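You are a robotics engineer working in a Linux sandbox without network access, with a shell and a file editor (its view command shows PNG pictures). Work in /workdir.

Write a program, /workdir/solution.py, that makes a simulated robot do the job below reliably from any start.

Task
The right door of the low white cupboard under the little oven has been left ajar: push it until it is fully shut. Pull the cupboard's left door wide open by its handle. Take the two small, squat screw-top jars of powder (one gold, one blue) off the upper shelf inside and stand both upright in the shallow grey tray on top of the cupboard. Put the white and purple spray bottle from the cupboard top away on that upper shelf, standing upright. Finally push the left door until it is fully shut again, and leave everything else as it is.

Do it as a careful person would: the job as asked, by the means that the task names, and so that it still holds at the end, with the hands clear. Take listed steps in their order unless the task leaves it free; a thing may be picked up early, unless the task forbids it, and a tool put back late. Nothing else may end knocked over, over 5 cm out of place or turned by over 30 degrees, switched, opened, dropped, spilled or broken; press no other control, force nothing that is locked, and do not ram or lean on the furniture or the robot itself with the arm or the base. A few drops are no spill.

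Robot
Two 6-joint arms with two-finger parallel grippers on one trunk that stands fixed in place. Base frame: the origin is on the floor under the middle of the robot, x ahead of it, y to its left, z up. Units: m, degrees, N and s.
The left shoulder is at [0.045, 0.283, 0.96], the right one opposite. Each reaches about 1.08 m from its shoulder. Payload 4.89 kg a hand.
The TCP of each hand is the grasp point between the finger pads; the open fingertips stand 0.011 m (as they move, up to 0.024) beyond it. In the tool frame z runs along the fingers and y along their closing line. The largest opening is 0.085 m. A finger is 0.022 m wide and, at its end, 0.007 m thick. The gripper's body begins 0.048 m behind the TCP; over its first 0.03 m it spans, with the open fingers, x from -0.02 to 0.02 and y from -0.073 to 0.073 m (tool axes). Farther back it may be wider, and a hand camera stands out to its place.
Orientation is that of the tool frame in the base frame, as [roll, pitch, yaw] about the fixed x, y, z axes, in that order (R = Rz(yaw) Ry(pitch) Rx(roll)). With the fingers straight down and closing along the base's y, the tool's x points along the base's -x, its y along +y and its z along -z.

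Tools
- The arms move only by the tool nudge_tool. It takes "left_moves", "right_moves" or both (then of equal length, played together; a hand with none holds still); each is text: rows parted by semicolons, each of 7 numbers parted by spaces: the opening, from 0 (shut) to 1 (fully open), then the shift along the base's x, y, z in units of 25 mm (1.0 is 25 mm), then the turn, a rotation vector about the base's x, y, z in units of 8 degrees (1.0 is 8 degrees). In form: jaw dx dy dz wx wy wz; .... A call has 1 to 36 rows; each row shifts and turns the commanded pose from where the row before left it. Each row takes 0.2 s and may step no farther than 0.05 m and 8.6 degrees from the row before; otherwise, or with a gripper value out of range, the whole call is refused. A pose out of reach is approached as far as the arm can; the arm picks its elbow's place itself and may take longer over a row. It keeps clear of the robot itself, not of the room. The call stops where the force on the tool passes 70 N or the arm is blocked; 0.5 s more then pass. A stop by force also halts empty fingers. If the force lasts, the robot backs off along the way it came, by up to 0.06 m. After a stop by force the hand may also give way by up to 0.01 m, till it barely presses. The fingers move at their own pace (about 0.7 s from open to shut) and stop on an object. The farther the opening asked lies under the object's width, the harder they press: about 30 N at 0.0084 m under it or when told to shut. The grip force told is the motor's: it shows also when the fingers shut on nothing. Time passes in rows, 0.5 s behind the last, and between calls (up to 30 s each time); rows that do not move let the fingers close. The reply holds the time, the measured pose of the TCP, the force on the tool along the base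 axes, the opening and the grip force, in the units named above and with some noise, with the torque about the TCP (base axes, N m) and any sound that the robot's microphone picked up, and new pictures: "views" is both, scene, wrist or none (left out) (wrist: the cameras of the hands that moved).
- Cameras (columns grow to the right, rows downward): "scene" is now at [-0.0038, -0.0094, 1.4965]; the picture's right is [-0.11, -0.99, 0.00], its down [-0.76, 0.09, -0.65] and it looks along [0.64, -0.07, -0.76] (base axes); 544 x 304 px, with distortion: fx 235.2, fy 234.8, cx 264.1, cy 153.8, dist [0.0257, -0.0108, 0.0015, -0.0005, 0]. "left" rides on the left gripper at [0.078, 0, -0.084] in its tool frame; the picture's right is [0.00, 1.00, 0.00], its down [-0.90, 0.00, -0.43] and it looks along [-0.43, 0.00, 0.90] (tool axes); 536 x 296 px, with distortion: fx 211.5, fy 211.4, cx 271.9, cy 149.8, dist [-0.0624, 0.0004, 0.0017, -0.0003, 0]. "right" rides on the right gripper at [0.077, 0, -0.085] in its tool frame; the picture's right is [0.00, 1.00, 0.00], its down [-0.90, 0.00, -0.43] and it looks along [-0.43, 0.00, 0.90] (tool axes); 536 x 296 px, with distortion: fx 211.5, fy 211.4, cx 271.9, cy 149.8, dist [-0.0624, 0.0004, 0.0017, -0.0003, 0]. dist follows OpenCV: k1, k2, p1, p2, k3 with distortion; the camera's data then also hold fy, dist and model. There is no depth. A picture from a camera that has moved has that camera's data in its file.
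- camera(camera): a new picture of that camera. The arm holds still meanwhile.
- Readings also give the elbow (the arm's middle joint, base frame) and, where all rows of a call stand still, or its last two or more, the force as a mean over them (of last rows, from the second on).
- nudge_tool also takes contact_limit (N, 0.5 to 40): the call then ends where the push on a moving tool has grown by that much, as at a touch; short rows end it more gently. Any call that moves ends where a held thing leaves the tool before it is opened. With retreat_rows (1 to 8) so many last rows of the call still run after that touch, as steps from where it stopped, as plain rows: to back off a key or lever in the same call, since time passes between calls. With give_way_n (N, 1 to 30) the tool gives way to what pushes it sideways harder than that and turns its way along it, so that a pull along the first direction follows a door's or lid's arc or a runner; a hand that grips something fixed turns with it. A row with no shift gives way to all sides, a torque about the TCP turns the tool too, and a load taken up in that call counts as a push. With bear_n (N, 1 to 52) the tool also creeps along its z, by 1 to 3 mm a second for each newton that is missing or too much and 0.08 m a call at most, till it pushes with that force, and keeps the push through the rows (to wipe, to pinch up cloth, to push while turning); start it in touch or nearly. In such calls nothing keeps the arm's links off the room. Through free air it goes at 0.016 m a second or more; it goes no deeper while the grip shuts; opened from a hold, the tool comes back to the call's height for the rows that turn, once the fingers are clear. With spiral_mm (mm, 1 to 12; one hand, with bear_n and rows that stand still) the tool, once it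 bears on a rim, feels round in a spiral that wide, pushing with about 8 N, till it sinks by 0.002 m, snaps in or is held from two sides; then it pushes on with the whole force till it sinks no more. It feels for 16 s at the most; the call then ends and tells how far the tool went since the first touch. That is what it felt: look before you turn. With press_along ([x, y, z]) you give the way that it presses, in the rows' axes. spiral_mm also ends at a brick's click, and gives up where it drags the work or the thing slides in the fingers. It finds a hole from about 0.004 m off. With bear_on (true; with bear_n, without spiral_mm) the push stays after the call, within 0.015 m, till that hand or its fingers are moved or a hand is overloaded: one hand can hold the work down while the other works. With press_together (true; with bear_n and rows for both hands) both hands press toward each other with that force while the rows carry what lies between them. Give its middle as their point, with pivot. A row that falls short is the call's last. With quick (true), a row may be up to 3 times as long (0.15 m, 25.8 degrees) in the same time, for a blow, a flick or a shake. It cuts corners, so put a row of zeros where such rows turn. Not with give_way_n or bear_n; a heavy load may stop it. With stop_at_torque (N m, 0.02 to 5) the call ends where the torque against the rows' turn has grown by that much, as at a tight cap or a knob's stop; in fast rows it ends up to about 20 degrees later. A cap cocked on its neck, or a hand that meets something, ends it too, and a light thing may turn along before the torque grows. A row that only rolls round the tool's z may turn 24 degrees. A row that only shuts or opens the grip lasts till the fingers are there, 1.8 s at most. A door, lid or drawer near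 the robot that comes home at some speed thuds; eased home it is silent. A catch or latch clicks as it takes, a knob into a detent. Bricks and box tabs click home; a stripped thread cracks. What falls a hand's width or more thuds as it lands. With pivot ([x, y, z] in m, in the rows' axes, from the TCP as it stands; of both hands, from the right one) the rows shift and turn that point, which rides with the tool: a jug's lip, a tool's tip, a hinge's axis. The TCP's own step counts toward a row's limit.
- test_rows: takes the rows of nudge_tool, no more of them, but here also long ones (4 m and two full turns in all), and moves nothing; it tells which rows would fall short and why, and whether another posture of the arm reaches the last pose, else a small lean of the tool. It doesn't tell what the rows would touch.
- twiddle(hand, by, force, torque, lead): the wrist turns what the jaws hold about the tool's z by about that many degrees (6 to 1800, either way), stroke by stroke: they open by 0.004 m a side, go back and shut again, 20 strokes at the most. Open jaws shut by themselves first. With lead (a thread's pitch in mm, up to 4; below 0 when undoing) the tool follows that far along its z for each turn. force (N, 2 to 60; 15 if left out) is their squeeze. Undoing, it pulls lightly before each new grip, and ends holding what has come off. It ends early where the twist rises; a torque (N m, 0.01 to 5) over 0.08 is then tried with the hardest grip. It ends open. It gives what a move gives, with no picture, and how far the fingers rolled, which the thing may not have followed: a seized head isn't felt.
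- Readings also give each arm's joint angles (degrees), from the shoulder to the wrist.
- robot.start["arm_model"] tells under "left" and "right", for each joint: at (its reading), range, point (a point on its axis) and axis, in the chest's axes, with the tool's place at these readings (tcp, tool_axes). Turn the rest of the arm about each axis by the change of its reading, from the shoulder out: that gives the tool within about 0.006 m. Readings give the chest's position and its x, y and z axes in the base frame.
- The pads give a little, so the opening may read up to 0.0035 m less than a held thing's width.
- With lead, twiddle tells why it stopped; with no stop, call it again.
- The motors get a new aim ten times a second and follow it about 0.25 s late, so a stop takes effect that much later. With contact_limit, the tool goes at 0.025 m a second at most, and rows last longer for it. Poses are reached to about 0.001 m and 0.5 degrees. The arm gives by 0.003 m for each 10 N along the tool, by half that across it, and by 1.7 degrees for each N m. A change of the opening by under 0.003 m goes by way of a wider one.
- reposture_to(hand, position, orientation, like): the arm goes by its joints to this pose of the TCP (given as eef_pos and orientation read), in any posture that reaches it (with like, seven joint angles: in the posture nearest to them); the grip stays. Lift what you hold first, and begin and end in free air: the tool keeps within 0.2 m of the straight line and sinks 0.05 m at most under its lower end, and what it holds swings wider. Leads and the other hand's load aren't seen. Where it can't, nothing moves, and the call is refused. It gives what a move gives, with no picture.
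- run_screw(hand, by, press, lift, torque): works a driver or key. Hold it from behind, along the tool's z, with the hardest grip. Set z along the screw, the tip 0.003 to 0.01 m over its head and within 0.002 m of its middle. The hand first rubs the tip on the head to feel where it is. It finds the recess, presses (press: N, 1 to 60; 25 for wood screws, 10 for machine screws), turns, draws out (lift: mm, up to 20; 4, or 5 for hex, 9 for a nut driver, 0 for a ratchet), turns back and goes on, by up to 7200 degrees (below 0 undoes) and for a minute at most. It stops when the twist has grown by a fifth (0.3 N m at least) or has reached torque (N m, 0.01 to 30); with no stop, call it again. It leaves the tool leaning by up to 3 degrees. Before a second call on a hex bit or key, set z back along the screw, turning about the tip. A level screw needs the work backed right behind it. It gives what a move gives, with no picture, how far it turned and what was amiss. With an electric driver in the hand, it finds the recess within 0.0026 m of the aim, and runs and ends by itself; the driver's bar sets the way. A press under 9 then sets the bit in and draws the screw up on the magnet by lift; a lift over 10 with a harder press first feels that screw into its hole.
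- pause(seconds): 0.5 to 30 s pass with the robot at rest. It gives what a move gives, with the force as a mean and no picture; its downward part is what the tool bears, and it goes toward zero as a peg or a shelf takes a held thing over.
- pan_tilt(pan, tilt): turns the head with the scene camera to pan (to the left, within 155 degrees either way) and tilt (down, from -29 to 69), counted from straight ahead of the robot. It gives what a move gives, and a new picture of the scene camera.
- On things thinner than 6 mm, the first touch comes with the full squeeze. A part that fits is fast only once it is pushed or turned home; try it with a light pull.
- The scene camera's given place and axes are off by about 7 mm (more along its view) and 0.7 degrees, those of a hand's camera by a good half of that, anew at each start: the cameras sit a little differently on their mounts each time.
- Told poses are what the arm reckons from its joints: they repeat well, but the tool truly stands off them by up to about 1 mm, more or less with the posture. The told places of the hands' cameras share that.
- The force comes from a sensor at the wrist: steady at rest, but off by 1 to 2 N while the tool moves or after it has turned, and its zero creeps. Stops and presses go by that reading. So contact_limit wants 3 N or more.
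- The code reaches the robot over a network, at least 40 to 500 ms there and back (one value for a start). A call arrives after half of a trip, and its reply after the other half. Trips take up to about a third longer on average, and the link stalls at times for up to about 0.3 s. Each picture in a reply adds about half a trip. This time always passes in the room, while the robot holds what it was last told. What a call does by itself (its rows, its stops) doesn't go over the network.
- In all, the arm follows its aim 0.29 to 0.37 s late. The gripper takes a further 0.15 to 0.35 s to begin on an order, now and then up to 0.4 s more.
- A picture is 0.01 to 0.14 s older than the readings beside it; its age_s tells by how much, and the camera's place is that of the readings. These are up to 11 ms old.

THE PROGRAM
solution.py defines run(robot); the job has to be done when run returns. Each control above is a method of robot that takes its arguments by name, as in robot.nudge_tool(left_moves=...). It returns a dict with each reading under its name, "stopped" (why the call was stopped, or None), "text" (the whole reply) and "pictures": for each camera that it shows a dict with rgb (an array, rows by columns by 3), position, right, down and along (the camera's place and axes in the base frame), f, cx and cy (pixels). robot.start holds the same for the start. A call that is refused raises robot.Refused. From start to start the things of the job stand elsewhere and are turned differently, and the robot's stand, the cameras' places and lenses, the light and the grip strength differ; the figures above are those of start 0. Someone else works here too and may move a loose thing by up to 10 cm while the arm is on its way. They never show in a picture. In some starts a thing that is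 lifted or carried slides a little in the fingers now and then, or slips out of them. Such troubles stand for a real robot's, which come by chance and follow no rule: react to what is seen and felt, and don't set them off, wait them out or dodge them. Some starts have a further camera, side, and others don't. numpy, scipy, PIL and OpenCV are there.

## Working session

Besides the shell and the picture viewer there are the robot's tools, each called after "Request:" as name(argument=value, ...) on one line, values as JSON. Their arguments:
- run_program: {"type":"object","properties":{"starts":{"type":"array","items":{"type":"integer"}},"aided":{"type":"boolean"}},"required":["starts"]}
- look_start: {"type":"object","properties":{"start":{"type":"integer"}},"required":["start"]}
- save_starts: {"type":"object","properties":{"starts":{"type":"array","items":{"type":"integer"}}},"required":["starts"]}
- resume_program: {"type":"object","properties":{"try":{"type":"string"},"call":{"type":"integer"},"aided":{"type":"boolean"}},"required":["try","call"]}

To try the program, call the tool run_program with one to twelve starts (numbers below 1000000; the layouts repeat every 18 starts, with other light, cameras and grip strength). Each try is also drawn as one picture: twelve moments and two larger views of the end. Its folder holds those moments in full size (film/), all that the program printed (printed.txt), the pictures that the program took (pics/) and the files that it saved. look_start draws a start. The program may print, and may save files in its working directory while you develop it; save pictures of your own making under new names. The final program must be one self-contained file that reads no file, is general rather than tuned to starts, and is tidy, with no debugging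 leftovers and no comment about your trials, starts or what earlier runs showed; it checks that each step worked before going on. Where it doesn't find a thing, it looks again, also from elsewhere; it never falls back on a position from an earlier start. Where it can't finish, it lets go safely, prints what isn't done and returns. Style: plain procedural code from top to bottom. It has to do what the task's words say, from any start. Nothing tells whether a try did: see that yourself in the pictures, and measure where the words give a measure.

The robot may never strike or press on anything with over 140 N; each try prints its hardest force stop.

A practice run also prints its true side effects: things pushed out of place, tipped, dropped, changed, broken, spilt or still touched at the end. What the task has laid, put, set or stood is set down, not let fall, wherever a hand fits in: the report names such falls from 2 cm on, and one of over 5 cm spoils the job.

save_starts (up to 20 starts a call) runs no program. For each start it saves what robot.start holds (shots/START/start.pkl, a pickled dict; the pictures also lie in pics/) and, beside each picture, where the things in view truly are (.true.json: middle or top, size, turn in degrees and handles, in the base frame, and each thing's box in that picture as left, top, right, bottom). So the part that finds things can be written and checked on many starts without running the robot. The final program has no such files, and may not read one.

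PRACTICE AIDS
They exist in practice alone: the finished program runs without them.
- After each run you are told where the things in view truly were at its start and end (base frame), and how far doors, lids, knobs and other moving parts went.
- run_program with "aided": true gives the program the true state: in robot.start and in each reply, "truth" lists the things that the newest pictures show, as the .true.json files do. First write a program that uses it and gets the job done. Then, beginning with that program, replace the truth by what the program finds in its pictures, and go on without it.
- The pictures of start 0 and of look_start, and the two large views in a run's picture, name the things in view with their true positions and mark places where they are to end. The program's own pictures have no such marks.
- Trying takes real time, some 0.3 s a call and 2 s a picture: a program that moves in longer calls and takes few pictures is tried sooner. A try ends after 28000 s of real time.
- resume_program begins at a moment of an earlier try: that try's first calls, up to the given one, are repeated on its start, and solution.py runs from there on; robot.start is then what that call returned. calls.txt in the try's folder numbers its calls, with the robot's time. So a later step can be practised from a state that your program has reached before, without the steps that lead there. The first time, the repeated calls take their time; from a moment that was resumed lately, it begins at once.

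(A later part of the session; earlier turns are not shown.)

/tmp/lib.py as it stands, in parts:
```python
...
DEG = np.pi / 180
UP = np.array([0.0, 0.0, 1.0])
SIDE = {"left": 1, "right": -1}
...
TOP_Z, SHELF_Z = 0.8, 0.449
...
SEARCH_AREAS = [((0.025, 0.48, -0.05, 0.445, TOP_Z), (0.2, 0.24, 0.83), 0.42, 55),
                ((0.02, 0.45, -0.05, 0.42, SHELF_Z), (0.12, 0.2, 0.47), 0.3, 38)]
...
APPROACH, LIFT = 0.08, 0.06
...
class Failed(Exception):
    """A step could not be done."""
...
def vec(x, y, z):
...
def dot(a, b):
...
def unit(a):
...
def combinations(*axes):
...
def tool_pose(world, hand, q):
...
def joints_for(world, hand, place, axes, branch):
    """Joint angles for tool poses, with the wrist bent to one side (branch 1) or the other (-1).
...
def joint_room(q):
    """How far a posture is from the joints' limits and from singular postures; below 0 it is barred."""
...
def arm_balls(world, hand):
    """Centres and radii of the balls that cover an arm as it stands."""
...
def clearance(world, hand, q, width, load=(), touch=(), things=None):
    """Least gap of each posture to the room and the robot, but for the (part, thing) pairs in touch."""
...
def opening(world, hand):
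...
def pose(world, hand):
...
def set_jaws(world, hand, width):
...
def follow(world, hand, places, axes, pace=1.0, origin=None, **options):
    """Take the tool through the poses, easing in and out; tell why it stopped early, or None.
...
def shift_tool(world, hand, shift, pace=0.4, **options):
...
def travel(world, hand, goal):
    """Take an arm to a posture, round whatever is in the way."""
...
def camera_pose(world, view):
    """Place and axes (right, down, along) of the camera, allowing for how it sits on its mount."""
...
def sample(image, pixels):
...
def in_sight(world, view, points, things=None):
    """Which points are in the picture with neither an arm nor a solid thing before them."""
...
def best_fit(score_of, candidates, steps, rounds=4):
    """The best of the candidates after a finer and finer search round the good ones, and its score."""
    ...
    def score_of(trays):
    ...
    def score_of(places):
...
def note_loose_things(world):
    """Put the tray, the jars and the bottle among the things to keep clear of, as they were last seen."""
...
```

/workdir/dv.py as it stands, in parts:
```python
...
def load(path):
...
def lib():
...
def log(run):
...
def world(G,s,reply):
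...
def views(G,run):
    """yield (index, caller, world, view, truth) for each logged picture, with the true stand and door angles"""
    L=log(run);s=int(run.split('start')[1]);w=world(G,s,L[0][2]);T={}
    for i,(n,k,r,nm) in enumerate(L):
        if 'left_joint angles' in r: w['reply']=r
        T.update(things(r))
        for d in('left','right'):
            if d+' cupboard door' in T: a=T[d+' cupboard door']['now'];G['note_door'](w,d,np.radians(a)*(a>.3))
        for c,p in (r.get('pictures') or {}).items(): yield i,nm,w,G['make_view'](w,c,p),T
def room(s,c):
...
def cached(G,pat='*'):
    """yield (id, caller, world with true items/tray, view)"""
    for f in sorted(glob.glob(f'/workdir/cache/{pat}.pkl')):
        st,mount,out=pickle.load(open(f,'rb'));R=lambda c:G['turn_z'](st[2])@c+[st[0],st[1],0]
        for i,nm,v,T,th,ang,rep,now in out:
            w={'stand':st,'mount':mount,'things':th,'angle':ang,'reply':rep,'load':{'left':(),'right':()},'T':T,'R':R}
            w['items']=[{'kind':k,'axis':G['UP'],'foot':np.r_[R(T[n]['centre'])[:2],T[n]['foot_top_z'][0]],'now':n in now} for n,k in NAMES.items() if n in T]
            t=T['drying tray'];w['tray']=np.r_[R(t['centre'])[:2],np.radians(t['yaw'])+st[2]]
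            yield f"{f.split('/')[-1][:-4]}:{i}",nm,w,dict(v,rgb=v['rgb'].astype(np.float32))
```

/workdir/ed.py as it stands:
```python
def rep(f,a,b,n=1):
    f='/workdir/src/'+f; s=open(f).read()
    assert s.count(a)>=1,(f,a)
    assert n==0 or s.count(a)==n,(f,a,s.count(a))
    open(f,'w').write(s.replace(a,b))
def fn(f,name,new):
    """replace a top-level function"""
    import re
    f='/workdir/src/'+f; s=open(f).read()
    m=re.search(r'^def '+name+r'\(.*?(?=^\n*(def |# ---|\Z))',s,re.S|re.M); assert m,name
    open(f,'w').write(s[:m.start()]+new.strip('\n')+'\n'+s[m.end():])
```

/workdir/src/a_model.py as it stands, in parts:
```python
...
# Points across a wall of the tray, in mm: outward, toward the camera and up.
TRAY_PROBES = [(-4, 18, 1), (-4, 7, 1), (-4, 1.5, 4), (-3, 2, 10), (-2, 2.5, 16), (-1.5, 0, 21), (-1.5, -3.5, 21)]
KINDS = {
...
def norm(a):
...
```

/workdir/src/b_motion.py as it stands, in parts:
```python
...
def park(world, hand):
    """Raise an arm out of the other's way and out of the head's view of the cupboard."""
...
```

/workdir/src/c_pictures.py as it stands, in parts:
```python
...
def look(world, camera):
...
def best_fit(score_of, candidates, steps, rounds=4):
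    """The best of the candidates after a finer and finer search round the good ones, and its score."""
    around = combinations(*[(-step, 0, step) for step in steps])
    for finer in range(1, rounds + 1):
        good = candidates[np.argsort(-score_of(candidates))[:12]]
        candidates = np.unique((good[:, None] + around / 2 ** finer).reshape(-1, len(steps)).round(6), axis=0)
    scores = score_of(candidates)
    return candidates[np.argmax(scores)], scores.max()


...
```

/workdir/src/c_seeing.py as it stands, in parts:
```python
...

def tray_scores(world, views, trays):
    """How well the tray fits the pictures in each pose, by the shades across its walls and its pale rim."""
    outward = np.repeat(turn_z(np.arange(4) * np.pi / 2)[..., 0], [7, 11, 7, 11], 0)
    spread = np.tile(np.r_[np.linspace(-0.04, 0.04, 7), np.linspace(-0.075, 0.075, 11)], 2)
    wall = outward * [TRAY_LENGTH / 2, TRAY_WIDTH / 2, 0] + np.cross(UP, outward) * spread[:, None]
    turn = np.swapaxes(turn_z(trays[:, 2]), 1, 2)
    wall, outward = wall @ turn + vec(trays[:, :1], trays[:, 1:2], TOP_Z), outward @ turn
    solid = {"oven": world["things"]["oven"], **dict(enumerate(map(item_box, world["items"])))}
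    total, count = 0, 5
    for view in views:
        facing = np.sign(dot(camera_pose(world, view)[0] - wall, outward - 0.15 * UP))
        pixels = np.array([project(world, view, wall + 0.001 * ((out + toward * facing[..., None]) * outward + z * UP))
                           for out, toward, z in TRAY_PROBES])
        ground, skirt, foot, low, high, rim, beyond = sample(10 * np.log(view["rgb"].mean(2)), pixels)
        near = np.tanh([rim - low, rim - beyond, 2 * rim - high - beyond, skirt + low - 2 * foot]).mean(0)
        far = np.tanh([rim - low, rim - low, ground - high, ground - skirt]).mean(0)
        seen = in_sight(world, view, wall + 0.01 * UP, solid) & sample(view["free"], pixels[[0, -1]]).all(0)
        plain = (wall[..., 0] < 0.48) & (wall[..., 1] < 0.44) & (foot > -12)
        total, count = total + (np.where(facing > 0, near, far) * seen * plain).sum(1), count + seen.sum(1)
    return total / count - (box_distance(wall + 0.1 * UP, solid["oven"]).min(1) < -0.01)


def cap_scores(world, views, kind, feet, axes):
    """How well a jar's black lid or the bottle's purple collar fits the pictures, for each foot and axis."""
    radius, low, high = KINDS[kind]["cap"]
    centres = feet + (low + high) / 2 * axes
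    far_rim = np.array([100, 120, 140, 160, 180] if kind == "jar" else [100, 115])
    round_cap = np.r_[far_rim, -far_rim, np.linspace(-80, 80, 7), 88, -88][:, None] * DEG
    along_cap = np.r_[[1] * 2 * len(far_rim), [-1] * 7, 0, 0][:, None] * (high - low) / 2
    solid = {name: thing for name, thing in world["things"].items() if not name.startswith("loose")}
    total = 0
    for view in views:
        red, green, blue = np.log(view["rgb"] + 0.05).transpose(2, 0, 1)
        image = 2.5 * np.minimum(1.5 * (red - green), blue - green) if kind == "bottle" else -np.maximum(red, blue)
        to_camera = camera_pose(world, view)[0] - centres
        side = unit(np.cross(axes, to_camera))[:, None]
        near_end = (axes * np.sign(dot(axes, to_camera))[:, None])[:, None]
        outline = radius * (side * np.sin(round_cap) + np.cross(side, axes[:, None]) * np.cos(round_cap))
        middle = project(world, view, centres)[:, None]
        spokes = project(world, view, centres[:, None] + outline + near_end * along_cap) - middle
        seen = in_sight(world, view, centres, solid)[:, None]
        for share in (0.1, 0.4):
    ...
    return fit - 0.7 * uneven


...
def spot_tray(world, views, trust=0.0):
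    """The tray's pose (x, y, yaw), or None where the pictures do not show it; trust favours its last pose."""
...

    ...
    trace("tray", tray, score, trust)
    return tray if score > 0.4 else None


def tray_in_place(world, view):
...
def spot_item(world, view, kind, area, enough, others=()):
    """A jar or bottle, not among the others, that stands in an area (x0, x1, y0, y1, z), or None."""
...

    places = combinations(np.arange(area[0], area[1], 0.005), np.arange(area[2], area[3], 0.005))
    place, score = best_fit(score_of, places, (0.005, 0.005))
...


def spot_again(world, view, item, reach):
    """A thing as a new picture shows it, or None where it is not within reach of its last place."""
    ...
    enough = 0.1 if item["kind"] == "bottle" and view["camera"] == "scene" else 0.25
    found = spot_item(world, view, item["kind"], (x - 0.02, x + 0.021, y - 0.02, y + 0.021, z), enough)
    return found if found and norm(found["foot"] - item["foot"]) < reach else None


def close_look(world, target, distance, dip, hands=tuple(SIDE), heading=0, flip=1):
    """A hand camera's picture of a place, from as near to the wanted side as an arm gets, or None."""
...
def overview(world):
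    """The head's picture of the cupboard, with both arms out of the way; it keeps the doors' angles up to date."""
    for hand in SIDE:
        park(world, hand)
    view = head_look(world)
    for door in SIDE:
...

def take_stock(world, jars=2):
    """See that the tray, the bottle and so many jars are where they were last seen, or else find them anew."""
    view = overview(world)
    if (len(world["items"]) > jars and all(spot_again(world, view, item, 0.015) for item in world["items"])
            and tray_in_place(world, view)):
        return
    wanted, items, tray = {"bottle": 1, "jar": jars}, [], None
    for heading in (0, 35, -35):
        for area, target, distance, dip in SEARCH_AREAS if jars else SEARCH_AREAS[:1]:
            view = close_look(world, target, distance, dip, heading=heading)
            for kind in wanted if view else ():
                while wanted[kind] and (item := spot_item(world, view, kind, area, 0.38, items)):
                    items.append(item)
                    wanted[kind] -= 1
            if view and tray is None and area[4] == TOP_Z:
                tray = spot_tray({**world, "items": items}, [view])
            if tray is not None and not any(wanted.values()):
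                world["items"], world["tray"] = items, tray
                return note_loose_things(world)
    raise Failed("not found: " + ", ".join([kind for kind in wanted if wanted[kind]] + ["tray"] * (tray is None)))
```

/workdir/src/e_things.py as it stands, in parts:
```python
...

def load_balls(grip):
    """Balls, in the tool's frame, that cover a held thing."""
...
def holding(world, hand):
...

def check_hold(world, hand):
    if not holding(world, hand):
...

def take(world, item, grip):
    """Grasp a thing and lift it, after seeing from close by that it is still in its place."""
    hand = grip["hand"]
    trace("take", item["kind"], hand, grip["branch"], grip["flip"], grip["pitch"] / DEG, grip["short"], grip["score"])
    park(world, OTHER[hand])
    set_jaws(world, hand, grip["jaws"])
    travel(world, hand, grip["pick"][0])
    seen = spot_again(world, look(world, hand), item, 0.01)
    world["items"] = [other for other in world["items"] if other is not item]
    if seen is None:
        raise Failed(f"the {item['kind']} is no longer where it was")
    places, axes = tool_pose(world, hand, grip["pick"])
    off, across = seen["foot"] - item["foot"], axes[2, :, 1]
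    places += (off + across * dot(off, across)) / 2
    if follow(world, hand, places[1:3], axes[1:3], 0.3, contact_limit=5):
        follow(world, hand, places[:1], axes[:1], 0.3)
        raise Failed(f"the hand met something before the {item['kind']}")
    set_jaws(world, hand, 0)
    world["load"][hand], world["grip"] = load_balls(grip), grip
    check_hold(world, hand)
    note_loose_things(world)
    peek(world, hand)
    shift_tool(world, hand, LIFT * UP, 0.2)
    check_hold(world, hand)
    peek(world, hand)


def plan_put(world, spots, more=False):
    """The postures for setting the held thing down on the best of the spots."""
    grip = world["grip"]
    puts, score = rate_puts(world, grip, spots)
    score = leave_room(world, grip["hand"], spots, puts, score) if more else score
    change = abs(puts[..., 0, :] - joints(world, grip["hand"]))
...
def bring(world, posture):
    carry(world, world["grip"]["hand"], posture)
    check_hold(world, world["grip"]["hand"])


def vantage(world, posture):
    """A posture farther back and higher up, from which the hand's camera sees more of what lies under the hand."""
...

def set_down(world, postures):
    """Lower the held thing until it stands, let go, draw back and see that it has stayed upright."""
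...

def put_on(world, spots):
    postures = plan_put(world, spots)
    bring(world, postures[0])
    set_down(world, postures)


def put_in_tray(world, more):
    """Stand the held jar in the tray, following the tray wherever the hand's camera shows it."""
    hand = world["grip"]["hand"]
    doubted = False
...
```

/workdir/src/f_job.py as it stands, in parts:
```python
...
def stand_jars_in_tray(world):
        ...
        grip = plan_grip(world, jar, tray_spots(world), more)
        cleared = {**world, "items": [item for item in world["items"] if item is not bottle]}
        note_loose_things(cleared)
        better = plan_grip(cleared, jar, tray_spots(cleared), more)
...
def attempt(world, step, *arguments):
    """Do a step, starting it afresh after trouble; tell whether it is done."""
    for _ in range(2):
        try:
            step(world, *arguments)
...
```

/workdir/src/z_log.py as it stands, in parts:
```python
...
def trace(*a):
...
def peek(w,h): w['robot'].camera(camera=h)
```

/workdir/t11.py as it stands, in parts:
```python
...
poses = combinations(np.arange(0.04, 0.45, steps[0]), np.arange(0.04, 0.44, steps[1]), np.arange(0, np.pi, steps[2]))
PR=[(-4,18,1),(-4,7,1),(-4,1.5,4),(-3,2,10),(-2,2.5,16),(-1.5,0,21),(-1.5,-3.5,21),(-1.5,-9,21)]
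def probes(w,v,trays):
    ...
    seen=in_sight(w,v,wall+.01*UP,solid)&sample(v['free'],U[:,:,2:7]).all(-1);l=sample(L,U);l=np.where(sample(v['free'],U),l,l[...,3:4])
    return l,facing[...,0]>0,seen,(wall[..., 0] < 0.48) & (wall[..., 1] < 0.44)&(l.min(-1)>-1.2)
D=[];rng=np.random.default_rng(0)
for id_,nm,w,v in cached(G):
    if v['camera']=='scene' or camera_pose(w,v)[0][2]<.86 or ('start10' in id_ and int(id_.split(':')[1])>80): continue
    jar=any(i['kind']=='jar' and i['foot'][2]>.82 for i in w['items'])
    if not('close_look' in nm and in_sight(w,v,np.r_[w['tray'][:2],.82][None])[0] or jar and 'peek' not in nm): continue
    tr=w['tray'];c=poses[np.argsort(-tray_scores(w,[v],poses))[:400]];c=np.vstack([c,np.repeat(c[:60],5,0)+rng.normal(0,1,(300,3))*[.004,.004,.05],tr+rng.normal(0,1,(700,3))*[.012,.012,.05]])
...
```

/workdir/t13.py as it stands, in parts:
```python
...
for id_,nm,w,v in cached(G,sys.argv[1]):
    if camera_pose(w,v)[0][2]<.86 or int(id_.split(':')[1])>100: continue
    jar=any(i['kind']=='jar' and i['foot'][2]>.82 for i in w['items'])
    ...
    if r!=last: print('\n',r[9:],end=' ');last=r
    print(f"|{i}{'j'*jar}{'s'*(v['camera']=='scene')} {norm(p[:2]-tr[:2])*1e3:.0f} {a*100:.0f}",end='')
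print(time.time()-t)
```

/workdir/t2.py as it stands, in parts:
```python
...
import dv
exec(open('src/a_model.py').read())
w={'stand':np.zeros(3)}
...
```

View /workdir/v/a.png

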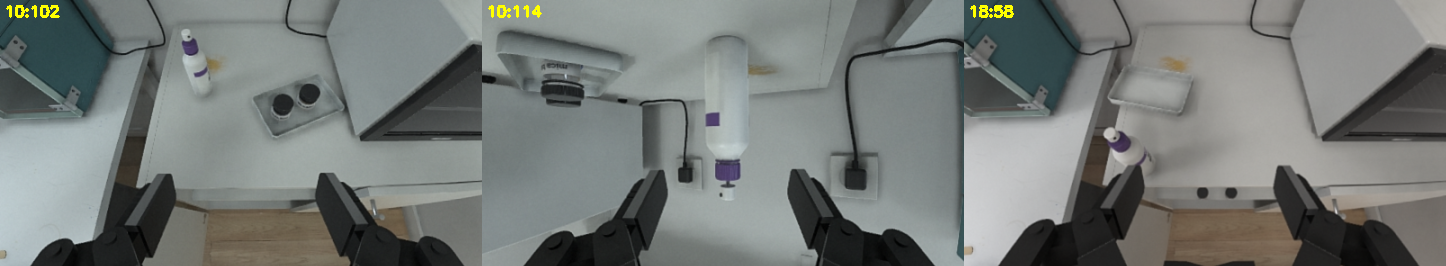

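```bash
cd /workdir && python3 - <<'E'
s=open('t11.py').read()
s=s.replace("if v['camera']=='scene' or camera_pose(w,v)[0][2]<.86 or ('start10' in id_ and int(id_.split(':')[1])>80): continue","if camera_pose(w,v)[0][2]<.86 or ('010_start10' in id_ and int(id_.split(':')[1])>73): continue")
s=s.replace("if not('close_look' in nm and","if not(('close_look' in nm and ('find_cup' not in nm or rng.random()<.3) or 'take_stock' in nm and rng.random()<.5) and")
s=s.replace("PR=[(-4,18,1),(-4,7,1),(-4,1.5,4),(-3,2,10),(-2,2.5,16),(-1.5,0,21),(-1.5,-3.5,21),(-1.5,-9,21)]","PR=[(-4,18,1),(-4,7,1),(-4,1.5,4),(-3,2,10),(-2,2.5,16),(-1.5,0,21),(-1.5,-3.5,21),(-1.5,-9,21),(-1.5,-20,21)]")
s=s.replace("[:400]]","[:200]]").replace("(700,3)","(300,3)").replace("return l,facing","return l.astype(np.float32),facing")
open('t11.py','w').write(s)
E
cat > t12.py <<'E'
import pickle,numpy as np,itertools
from scipy.optimize import minimize
D=pickle.load(open('/tmp/D.pkl','rb'))
names=[(c,)+p for c in('near','far') for p in list(itertools.combinations(range(9),2))+[(3,5,6),(4,5,6),(2,5,7),(1,2,5),(0,2,5),(1,2,3),(5,6,7),(3,4,5),(2,4,5),(3,5,7),(0,3,5),(5,7,8),(0,2,4)]]
F=[]
for id_,(l,near,seen,plain) in D:
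    f=[]
    for c,*p in names:
        d=l[...,p[1]]-l[...,p[0]] if len(p)==2 else 2*l[...,p[1]]-l[...,p[0]]-l[...,p[2]]
        f.append((np.tanh(10*d)*(seen&plain&(near==(c=='near')))).sum(1)/((seen*(.5+.5*plain)).sum(1)+5))
    F.append(np.array(f,np.float32).T)
def margins(w):
    t=np.array([((s:=f@w)[:9].max(),s[9:].max()) for f in F])/max(abs(w).sum()/2,1);return t
def loss(w):
    t=margins(w);m=t[:,0]-t[:,1]
    return np.mean(np.log1p(np.exp(-30*(m-.03))))+.5*np.mean(np.log1p(np.exp(-20*(t[:,0]-np.percentile(t[:,1],30)-.05)))),m
def report(w):
    t=margins(w);m=t[:,0]-t[:,1]
    print(round(loss(w)[0],3),'margin',np.percentile(m,[0,3,10,50]).round(2),'true',np.percentile(t[:,0],[0,3,10,50]).round(2),[(names[k],int(w[k])) for k in np.nonzero(w)[0]],flush=True)
w=np.zeros(len(names),np.float32)
for n,x in [(('near',3,5),1),(('near',5,6),-1),(('near',4,5,6),1),(('near',1,2,3),-1),(('far',3,5),2),(('far',0,4),-1),(('far',0,1),-1)]: w[names.index(n)]=x
report(w);I=np.eye(len(w),dtype='f')
for it in range(3):
    for k in np.nonzero(w)[0]:
        if not w[k]: continue
        w[k]-=np.sign(w[k]);best=min(((loss(w+s*e)[0],k,s) for k,e in enumerate(I) for s in(1,-1) if w[k]*s>=0));w[best[1]]+=best[2]
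    report(w)
t=loss(w)[1];print([(D[k][0][9:],round(float(t[k]),2)) for k in np.argsort(t)[:8]])
E
time python3 t11.py; time python3 t12.py
```

```text
129
0.947 margin [-0.16 -0.08 -0.    0.1 ] true [0.13 0.15 0.28 0.54] [(('near', 3, 5), 1), (('near', 5, 6), -1), (('near', 4, 5, 6), 1), (('near', 1, 2, 3), -1), (('far', 0, 1), -1), (('far', 0, 4), -1), (('far', 3, 5), 2)]
0.524 margin [-0.06 -0.01  0.01  0.1 ] true [0.23 0.34 0.39 0.53] [(('near', 1, 3), -1), (('near', 3, 5, 6), 1), (('near', 0, 2, 4), -1), (('far', 3, 5), 1), (('far', 0, 2, 5), -1), (('far', 5, 6, 7), -1), (('far', 3, 4, 5), -1), (('far', 2, 4, 5), -1)]
0.493 margin [-0.08 -0.    0.02  0.1 ] true [0.25 0.32 0.4  0.54] [(('near', 1, 3), -1), (('near', 3, 5, 6), 1), (('near', 0, 2, 4), -1), (('far', 3, 5), 1), (('far', 0, 2, 5), -1), (('far', 5, 6, 7), -1), (('far', 2, 4, 5), -2)]
0.493 margin [-0.08 -0.    0.02  0.1 ] true [0.25 0.32 0.4  0.54] [(('near', 1, 3), -1), (('near', 3, 5, 6), 1), (('near', 0, 2, 4), -1), (('far', 3, 5), 1), (('far', 0, 2, 5), -1), (('far', 5, 6, 7), -1), (('far', 2, 4, 5), -2)]
[('10:69', -0.08), ('25:96', -0.02), ('19:23', -0.02), ('21:25', -0.01), ('25:101', -0.0), ('40:90', -0.0), ('10:63', 0.0), ('25:76', 0.01)]
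real	1m38.240s
user	1m29.139s
sys	0m9.149s

real	0m11.003s
user	0m11.033s
sys	0m0.117s
```

```bash
cd /workdir && python3 - <<'E'
from ed import *
rep('a_model.py','(-1.5, 0, 21), (-1.5, -3.5, 21)]','(-1.5, 0, 21), (-1.5, -3.5, 21),\n               (-1.5, -9, 21)]')
rep('c_seeing.py','''        ground, skirt, foot, low, high, rim, beyond = sample(10 * np.log(view["rgb"].mean(2)), pixels)
        near = np.tanh([rim - low, rim - beyond, 2 * rim - high - beyond, skirt + low - 2 * foot]).mean(0)
        far = np.tanh([rim - low, rim - low, ground - high, ground - skirt]).mean(0)
''','''        ground, skirt, foot, low, high, rim, past, beyond = sample(10 * np.log(view["rgb"].mean(2)), pixels)
        near = np.tanh([skirt - low, 2 * rim - low - past, ground + high - 2 * foot]).sum(0) / 4
        far = np.tanh([rim - low, ground + rim - 2 * foot, rim + beyond - 2 * past] + [foot + rim - 2 * high] * 2).sum(0) / 4
''')
rep('c_seeing.py','''        total, count = total + (np.where(facing > 0, near, far) * seen * plain).sum(1), count + seen.sum(1)
''','''        total += (np.where(facing > 0, near, far) * seen * plain).sum(1)
        count += (seen * np.where(plain, 1, 0.5)).sum(1)
''')
rep('c_seeing.py','& (foot > -12)','& (np.min([ground, foot, high, past], 0) > -12)')
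s=open('t13.py').read().replace("int(id_.split(':')[1])>100","('010_start10' in id_ and int(id_.split(':')[1])>73)").replace("""    print(f"|{i}""","""    if norm(p[:2]-tr[:2])>.007 or a<.45: print(f"|{i}""");open('t13.py','w').write(s)
E
(python3 t13.py '0?[!1]*' > /tmp/o1 &) ; python3 t13.py '011*'; sleep 5; cat /tmp/o1
```

```text
 10 |63j 7 77|71s 3 44|91s 3 45|92s 3 43|99s 3 44|102 2 39
 18 |12 3 26|14 3 42|22s 5 26|24 1 41|45s 33 26|48 0 39|56s 33 25|58 0 41
 19 |23s 6 37|42s 6 37|68s 2 42|89s 2 40|109s 3 40|123s 3 40|155s 3 41
 20 
 24 |76s 1 42|96s 2 41|108j 11 68|116s 2 43|117s 2 42|139s 3 44
 25 |96s 7 35|101s 7 35|125s 6 34
 26 |63j 8 76|65j 15 34|86j 9 68
 27 |123s 2 42|124s 3 41|145s 3 420.8475322723388672

 2 
 1 |10 2 45
 12 
 16 
 3 
 10 |69j 277 37|71js 2 36
 21 |74s 3 43|95s 6 39|96s 4 40|118s 6 39
 40 |7 2 45|24 194 32
 59 |61j 49 76|66j 49 77|71j 48 720.751272439956665
```

```bash
cd /workdir && python3 - <<'E'
from ed import *
rep('c_pictures.py','good = candidates[np.argsort(-score_of(candidates))[:12]]','good = candidates[np.argsort(-score_of(candidates))[:12 + len(candidates) // 60]]')
E
(python3 t13.py '0?[!1]*' > /tmp/o1 &) ; python3 t13.py '011*'; sleep 5; cat /tmp/o1
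```

```text
 10 |63j 7 77|71s 3 44|91s 3 45|92s 3 43|99s 3 44|102 2 39
 18 |12 3 26|14 3 42|22s 5 26|24 1 41|45s 33 26|48 108 40|56s 33 25|58 0 41
 19 |23s 6 37|42s 6 37|68s 2 42|89s 2 40|109s 3 40|123s 3 40|155s 3 41
 20 
 24 |76s 1 42|96s 2 41|116s 2 43|117s 2 42|139s 3 44
 25 |96s 7 35|101s 7 35|125s 6 34
 26 |63j 8 76|65j 15 34|86j 9 68
 27 |123s 2 42|124s 3 41|145s 3 421.2265477180480957

 2 
 1 |10 2 45
 12 
 16 
 3 
 10 |69j 277 37|71js 2 36
 21 |74s 3 43|95s 6 39|96s 4 40|118s 6 39
 40 |7 2 45
 59 |61j 49 76|66j 49 771.0210027694702148
```

```bash
cd /workdir && cat > t9.py <<'E'
from dv import *
import dv,time,sys
src=open('src/c_seeing.py').read();src=src[src.index('def tray_scores'):src.index('def cap_scores')]
G=lib();globals().update(G)
for a,b in zip(sys.argv[1::2],sys.argv[2::2]):
    assert a in src;src=src.replace(a,b)
exec(src,G);tray_scores=G['tray_scores']
steps = (0.012, 0.012, 10 * DEG)
poses = combinations(np.arange(0.04, 0.45, steps[0]), np.arange(0.04, 0.44, steps[1]), np.arange(0, np.pi, steps[2]))
R={}
for id_,nm,w,v in cached(G,'01*'):
    if camera_pose(w,v)[0][2]<.86 or ('010_start10' in id_ and int(id_.split(':')[1])>73): continue
    jar=any(i['kind']=='jar' and i['foot'][2]>.82 for i in w['items'])
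    if not('take_stock' in nm and in_sight(w,v,np.r_[w['tray'][:2],.82][None])[0] or jar and 'peek' not in nm): continue
    tr=w['tray'];f=lambda x:tray_scores(w,[v],x)
    p,a=best_fit(f,tr+combinations(*[np.linspace(-.012,.012,7)]*2,[-.06,0,.06]),(.004,.004,.06));q,b=best_fit(lambda x:f(x)-((norm(x[:,:2]-tr[:2])<.025)&(abs(np.sin(x[:,2]-tr[2]))<.4)),poses,steps)
    R.setdefault('head' if v['camera']=='scene' else 'hover' if jar else 'close',[]).append((a-b,a,b,norm(p[:2]-tr[:2])*10,id_[9:]))
for k,r in R.items():
    A=np.array([x[:4] for x in r])*100;print(k,len(r),'margin',np.percentile(A[:,0],[0,10,50]).round(),'true',np.percentile(A[:,1],[0,10,50]).round(),'false',np.percentile(A[:,2],[10,50,90]).round(),'err',np.percentile(A[:,3],[50,90,100]).round(),[x[4] for x in sorted(r)[:3]])
E
O1="np.tanh([rim - low, rim - past, 2 * rim - high - past, skirt + low - 2 * foot]).mean(0)"; O2="np.tanh([rim - low, rim - low, ground - high, ground - skirt]).mean(0)"
(python3 t9.py > /tmp/o1; python3 t9.py 'np.where(plain, 1, 0.5)' 1 >> /tmp/o1) & python3 t9.py "near, far) *" "(near+$O1)/2, (far+$O2)/2) *" ; python3 t9.py "near, far) *" "$O1, $O2) *" ; wait; cat /tmp/o1
```

```text
head 74 margin [ 2.  7. 15.] true [24. 31. 42.] false [20. 24. 34.] err [3. 6. 8.] ['18:45', '18:56', '18:22']
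close 41 margin [ 7. 12. 24.] true [41. 45. 56.] false [29. 34. 38.] err [2. 3. 4.] ['18:48', '18:58', '18:24']
hover 31 margin [-3.  0. 20.] true [31. 56. 68.] false [39. 49. 62.] err [ 2.  5. 14.] ['59:66', '59:61', '26:65']
head 74 margin [-6.  1. 12.] true [21. 25. 37.] false [20. 25. 31.] err [ 4.  8. 13.] ['25:101', '21:118', '21:95']
close 41 margin [ 8. 14. 22.] true [42. 47. 59.] false [30. 35. 41.] err [2. 4. 4.] ['19:121', '19:134', '19:125']
hover 31 margin [-3. -0. 16.] true [33. 53. 64.] false [39. 48. 55.] err [ 2.  5. 14.] ['59:61', '59:66', '26:65']
head 74 margin [-0.  9. 18.] true [25. 37. 47.] false [23. 28. 38.] err [3. 5. 7.] ['18:45', '18:56', '18:22']
close 41 margin [-1. 11. 21.] true [39. 48. 55.] false [29. 34. 40.] err [2. 3. 4.] ['18:48', '18:58', '18:24']
hover 31 margin [-4.  4. 21.] true [37. 53. 73.] false [43. 51. 72.] err [ 3.  9. 15.] ['59:66', '59:61', '59:71']
head 74 margin [-3.  9. 17.] true [23. 37. 47.] false [23. 28. 38.] err [3. 5. 7.] ['18:45', '18:56', '18:22']
close 41 margin [-2. 10. 21.] true [35. 45. 55.] false [29. 34. 39.] err [2. 4. 9.] ['18:48', '18:58', '18:24']
hover 31 margin [-4.  2. 21.] true [35. 50. 73.] false [42. 51. 72.] err [ 3.  9. 15.] ['59:66', '59:61', '26:65']
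```

```bash
cd /workdir && python3 - <<'E'
from ed import *
rep('c_seeing.py','''        near = np.tanh([skirt - low, 2 * rim - low - past, ground + high - 2 * foot]).sum(0) / 4
        far = np.tanh([rim - low, ground + rim - 2 * foot, rim + beyond - 2 * past] + [foot + rim - 2 * high] * 2).sum(0) / 4
''','''        near = np.average(np.tanh([rim - low, rim - past, skirt - low, 2 * rim - low - past, 2 * rim - high - past,
                                   ground + high - 2 * foot, skirt + low - 2 * foot]), 0)
        far = np.average(np.tanh([rim - low, foot + rim - 2 * high, ground - high, ground - skirt, ground + rim - 2 * foot,
                                  rim + beyond - 2 * past]), 0, [3, 2, 1, 1, 1, 1])
''')
rep('c_seeing.py','return tray if score > 0.4 else None','return tray if score > 0.3 else None')
fn('c_seeing.py','take_stock','''
def take_stock(world, jars=2):
    """See that the tray, the bottle and so many jars are where they were last seen, or else find them anew."""
    views = [overview(world)]
    if (len(world["items"]) > jars and all(spot_again(world, views[0], item, 0.015) for item in world["items"])
            and tray_in_place(world, views[0])):
        return
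    wanted, items, tray = {"bottle": 1, "jar": jars}, [], None
    for heading in (0, 35, -35):
        for area, target, distance, dip in SEARCH_AREAS if jars else SEARCH_AREAS[:1]:
            view = close_look(world, target, distance, dip, heading=heading)
            for kind in wanted if view else ():
                while wanted[kind] and (item := spot_item(world, view, kind, area, 0.38, items)):
                    items.append(item)
                    wanted[kind] -= 1
            if view and area[4] == TOP_Z:
                views.append(view)
                tray = spot_tray({**world, "items": items}, views)
            if tray is not None and not any(wanted.values()):
                world["items"], world["tray"] = items, tray
                note_loose_things(world)
                return park_both(world)
    raise Failed("not found: " + ", ".join([kind for kind in wanted if wanted[kind]] + ["tray"] * (tray is None)))
''')
rep('c_seeing.py','''    for hand in SIDE:
        park(world, hand)
''','''    park_both(world)
''')
s=open('src/b_motion.py').read().rstrip('\n')+'''


def park_both(world):
    for hand in SIDE:
        park(world, hand)


'''
open('src/b_motion.py','w').write(s)
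E
for r in 19 25; do echo; grep -E " (jar|bottle) (left|right|scene) \[" runs/011_start$r/trace.txt | awk '{printf "%s %s%s %s | ", $1, substr($2,1,1), substr($3,1,1), $NF}'; done
```

```text
25 bl 0.514 | 45 bl 0.522 | 45 jl 0.224 | 47 jl 0.67 | 47 jl 0.667 | 52 bl 0.562 | 64 bl 0.579 | 68 js 0.63 | 68 js 0.619 | 68 bs 0.412 | 72 jl 0.637 | 87 jl 0.562 | 89 js 0.638 | 89 bs 0.408 | 89 js 0.566 | 92 jl 0.549 | 107 jl 0.485 | 109 bs 0.405 | 109 js 0.462 | 109 js 0.337 | 112 bl 0.519 | 112 jl 0.52 | 112 jl 0.301 | 114 jl 0.261 | 116 jl 0.282 | 118 jl 0.179 | 121 jl 0.459 | 123 bs 0.41 | 123 js 0.464 | 123 js 0.327 | 125 bl 0.499 | 125 jl 0.551 | 125 jl 0.291 | 127 jl 0.264 | 129 jl 0.285 | 131 jl 0.156 | 134 jl 0.454 | 139 bl 0.565 | 151 bl 0.579 | 155 js 0.462 | 155 js 0.321 | 158 bl 0.026 | 158 jl 0.524 | 158 jl 0.302 | 161 bl 0.549 | 161 jl 0.267 | 163 jl 0.294 | 165 jl 0.161 | 168 jl 0.458 | 
26 br 0.547 | 53 br 0.547 | 53 jr 0.18 | 55 jr 0.636 | 55 jr 0.632 | 59 jr 0.617 | 74 jr 0.56 | 76 bs 0.336 | 76 js 0.614 | 76 js 0.57 | 79 jl 0.581 | 94 jl 0.4 | 96 bs 0.345 | 96 js 0.465 | 96 js 0.375 | 99 br 0.556 | 99 jr 0.576 | 99 jr 0.434 | 101 bs 0.363 | 101 js 0.464 | 101 js 0.366 | 103 br 0.548 | 103 jr 0.582 | 103 jr 0.442 | 109 bl 0.548 | 121 bl 0.622 | 125 js 0.474 | 125 js 0.349 | 125 bs 0.251 | 127 br 0.038 | 127 jr 0.596 | 127 jr 0.448 | 129 br 0.638 | 
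```

```bash
cd /workdir && python3 - <<'E'
from ed import *
fn('c_pictures.py','make_view','''
def covered(world, view, centres, radii):
    """The pixels that show one of the balls."""
    place, axes = camera_pose(world, view)
    hidden = np.zeros(view["rays"].shape[:2], bool)
    for centre, radius in zip(centres, radii):
        centre = (centre - place) @ axes
        if norm(centre) > radius + 0.02:
            hidden |= view["rays"] @ centre.astype(np.float32) > np.sqrt(dot(centre, centre) - radius ** 2)
    return hidden


def make_view(world, camera, picture):
    """A picture with its colours evened out, the ray of each pixel, and the pixels that no arm covers."""
    lens = np.array([[picture["f"], 0, picture["cx"]], [0, picture.get("fy", picture["f"]), picture["cy"]], [0, 0, 1]])
    view = {"camera": camera, "lens": lens, "dist": np.array(picture.get("dist", np.zeros(5)), float),
            "place": np.array(picture["position"]), "axes": np.stack([picture[k] for k in ("right", "down", "along")], 1)}
    rgb = cv2.GaussianBlur(np.asarray(picture["rgb"], np.float32), (0, 0), 0.6) + 1
    pixels = np.indices(rgb.shape[:2], float)[::-1].transpose(1, 2, 0).reshape(-1, 1, 2)
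    flat = cv2.undistortPointsIter(pixels, lens, view["dist"], None, None, (cv2.TERM_CRITERIA_COUNT, 20, 0))
    view["rays"] = unit(vec(flat[:, 0, 0], flat[:, 0, 1], 1)).reshape(rgb.shape).astype(np.float32)
    centres, radii = map(np.concatenate, zip(*[arm_balls(world, hand) for hand in SIDE]))
    view["free"] = ~covered(world, view, centres, np.minimum(radii + 0.003, 0.065))
    neutral = rgb[(rgb.max(2) < 1.45 * rgb.min(2)) & (rgb[..., 1] >= np.median(rgb[..., 1]))]
    view["rgb"] = rgb / (np.median(neutral, 0) if len(neutral) else 160)
    return view
''')
rep('c_seeing.py','''    places = combinations(np.arange(area[0], area[1], 0.005)''','''    lids = [item["foot"] + 0.038 * item["axis"] for item in others if item["kind"] == "jar"]
    view = {**view, "free": view["free"] & ~covered(world, view, lids, [0.022] * len(lids))}
    places = combinations(np.arange(area[0], area[1], 0.005)''')
rep('c_seeing.py','''    found = spot_item(world, view, item["kind"], (x - 0.02, x + 0.021, y - 0.02, y + 0.021, z), enough)
''','''    others = [other for other in world["items"] if other is not item]
    found = spot_item(world, view, item["kind"], (x - 0.02, x + 0.021, y - 0.02, y + 0.021, z), enough, others)
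''')
s=open('src/e_things.py').read();i=s.index('def vantage');j=s.index('def set_down');s=s[:i]+s[j:];open('src/e_things.py','w').write(s)
fn('e_things.py','check_hold','''
def check_hold(world):
    """Make sure that the hand still holds its thing, and see how far the bottle has slid down in the fingers."""
    grip = world["grip"]
    hand = grip["hand"]
    if not holding(world, hand):
        raise Failed(f"the {grip['kind']} is not in the hand")
    if grip["kind"] == "bottle":
        place, axes = pose(world, hand)
        holds = grip["hold"] + np.arange(-0.004, 0.06, 0.002)
        feet = place + grip["short"] * axes[:, 2] - np.outer(holds, UP)
        view = look({**world, "load": dict.fromkeys(SIDE, ())}, hand)
        scores = cap_scores(world, [view], "bottle", feet, UP + 0 * feet)
        trace("hold", holds[np.argmax(scores)], scores.max())
        if scores.max() > 0.25:
            grip["hold"] = max(grip["hold"], holds[np.argmax(scores)] - 0.004)
            world["load"][hand] = load_balls(grip)


def vantage(world, hand, posture):
    """A posture farther back and higher up, from which the hand's camera sees more of what lies before the hand."""
    place, axes = tool_pose(world, hand, posture)
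    backs = place + combinations([0, 0.05, 0.09, 0.13], [0, 0.04, 0.08, 0.12]) @ [-unit(axes[:, 2] * [1, 1, 0]), UP]
    q = joints_for(world, hand, backs, axes, np.sign(posture[4]))
    gap = np.minimum(clearance(world, hand, q, opening(world, hand), world["load"][hand]), joint_room(q))
    return q[np.argmax(np.minimum(gap, 0.02) + 0.01 * norm(backs - place) - (abs(q - posture).max(1) > 1.2))]
''')
fn('e_things.py','take','''
def take(world, item, grip):
    """Grasp a thing and lift it, seeing at each stage of the way that it is still in its place."""
    hand = grip["hand"]
    trace("take", item["kind"], hand, grip["branch"], grip["flip"], grip["pitch"] / DEG, grip["short"], grip["score"])
    set_jaws(world, hand, grip["jaws"])
    for posture in (vantage(world, hand, grip["pick"][0]), grip["pick"][0]):
        travel(world, hand, posture)
        seen = spot_again(world, look(world, hand), item, 0.025)
        if seen is None:
            forget(world, item)
            raise Failed(f"the {item['kind']} is no longer where it was")
    off = seen["foot"] - item["foot"]
    if norm(off) > 0.008:
        item.update(seen)
        note_loose_things(world)
        raise Failed(f"the {item['kind']} is not quite where it was")
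    forget(world, item)
    places, axes = tool_pose(world, hand, grip["pick"])
    places += (off + axes[2, :, 1] * dot(off, axes[2, :, 1])) / 2
    if follow(world, hand, places[1:3], axes[1:3], 0.3, contact_limit=5):
        follow(world, hand, places[:1], axes[:1], 0.3)
        raise Failed(f"the hand met something before the {item['kind']}")
    set_jaws(world, hand, 0)
    world["load"][hand], world["grip"] = load_balls(grip), grip
    if holding(world, hand):
        peek(world, hand)
        shift_tool(world, hand, LIFT * UP, 0.2)
        peek(world, hand)
    check_hold(world)
    note_loose_things(world)
''')
rep('e_things.py','''def load_balls(grip):''','''def forget(world, item):
    """Have a thing looked for anew; till then the arms still keep clear of its last place."""
    world["items"] = [other for other in world["items"] if other is not item]


def load_balls(grip):''')
rep('e_things.py','check_hold(world, world["grip"]["hand"])','check_hold(world)')
fn('e_things.py','put_on','''
def put_on(world, spots):
    """Stand the held thing on the best of the spots, allowing for any slide in the fingers on the way."""
    hold = None
    while hold != world["grip"]["hold"]:
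        hold, postures = world["grip"]["hold"], plan_put(world, spots)
        bring(world, postures[0])
    set_down(world, postures)
''')
rep('f_job.py','for _ in range(2):\n        try:','for _ in range(3):\n        try:')
rep('f_job.py','''        cleared = {**world, "items": [item for item in world["items"] if item is not bottle]}
''','''        cleared = dict(world)
        forget(cleared, bottle)
''')
s=open('dv.py').read()
s=s.replace("dict(v,rgb=v['rgb'].astype(np.float32))","dict(v,rgb=v['rgb'].astype(np.float32),rays=rays(v))")+'''
_R={}
def rays(v):
    k=v['lens'].tobytes()
    if k not in _R:
        if len(_R)>8: _R.clear()
        px=np.indices(v['rgb'].shape[:2],float)[::-1].transpose(1,2,0).reshape(-1,1,2);f=cv2.undistortPointsIter(px,v['lens'],v['dist'],None,None,(cv2.TERM_CRITERIA_COUNT,20,0))[:,0]
        f=np.c_[f,np.ones(len(f))];_R[k]=(f/np.linalg.norm(f,axis=1)[:,None]).reshape(v['rgb'].shape).astype(np.float32)
    return _R[k]
'''
open('dv.py','w').write(s)
E
./build.sh src/z_log.py
```

```text
(no output)
```

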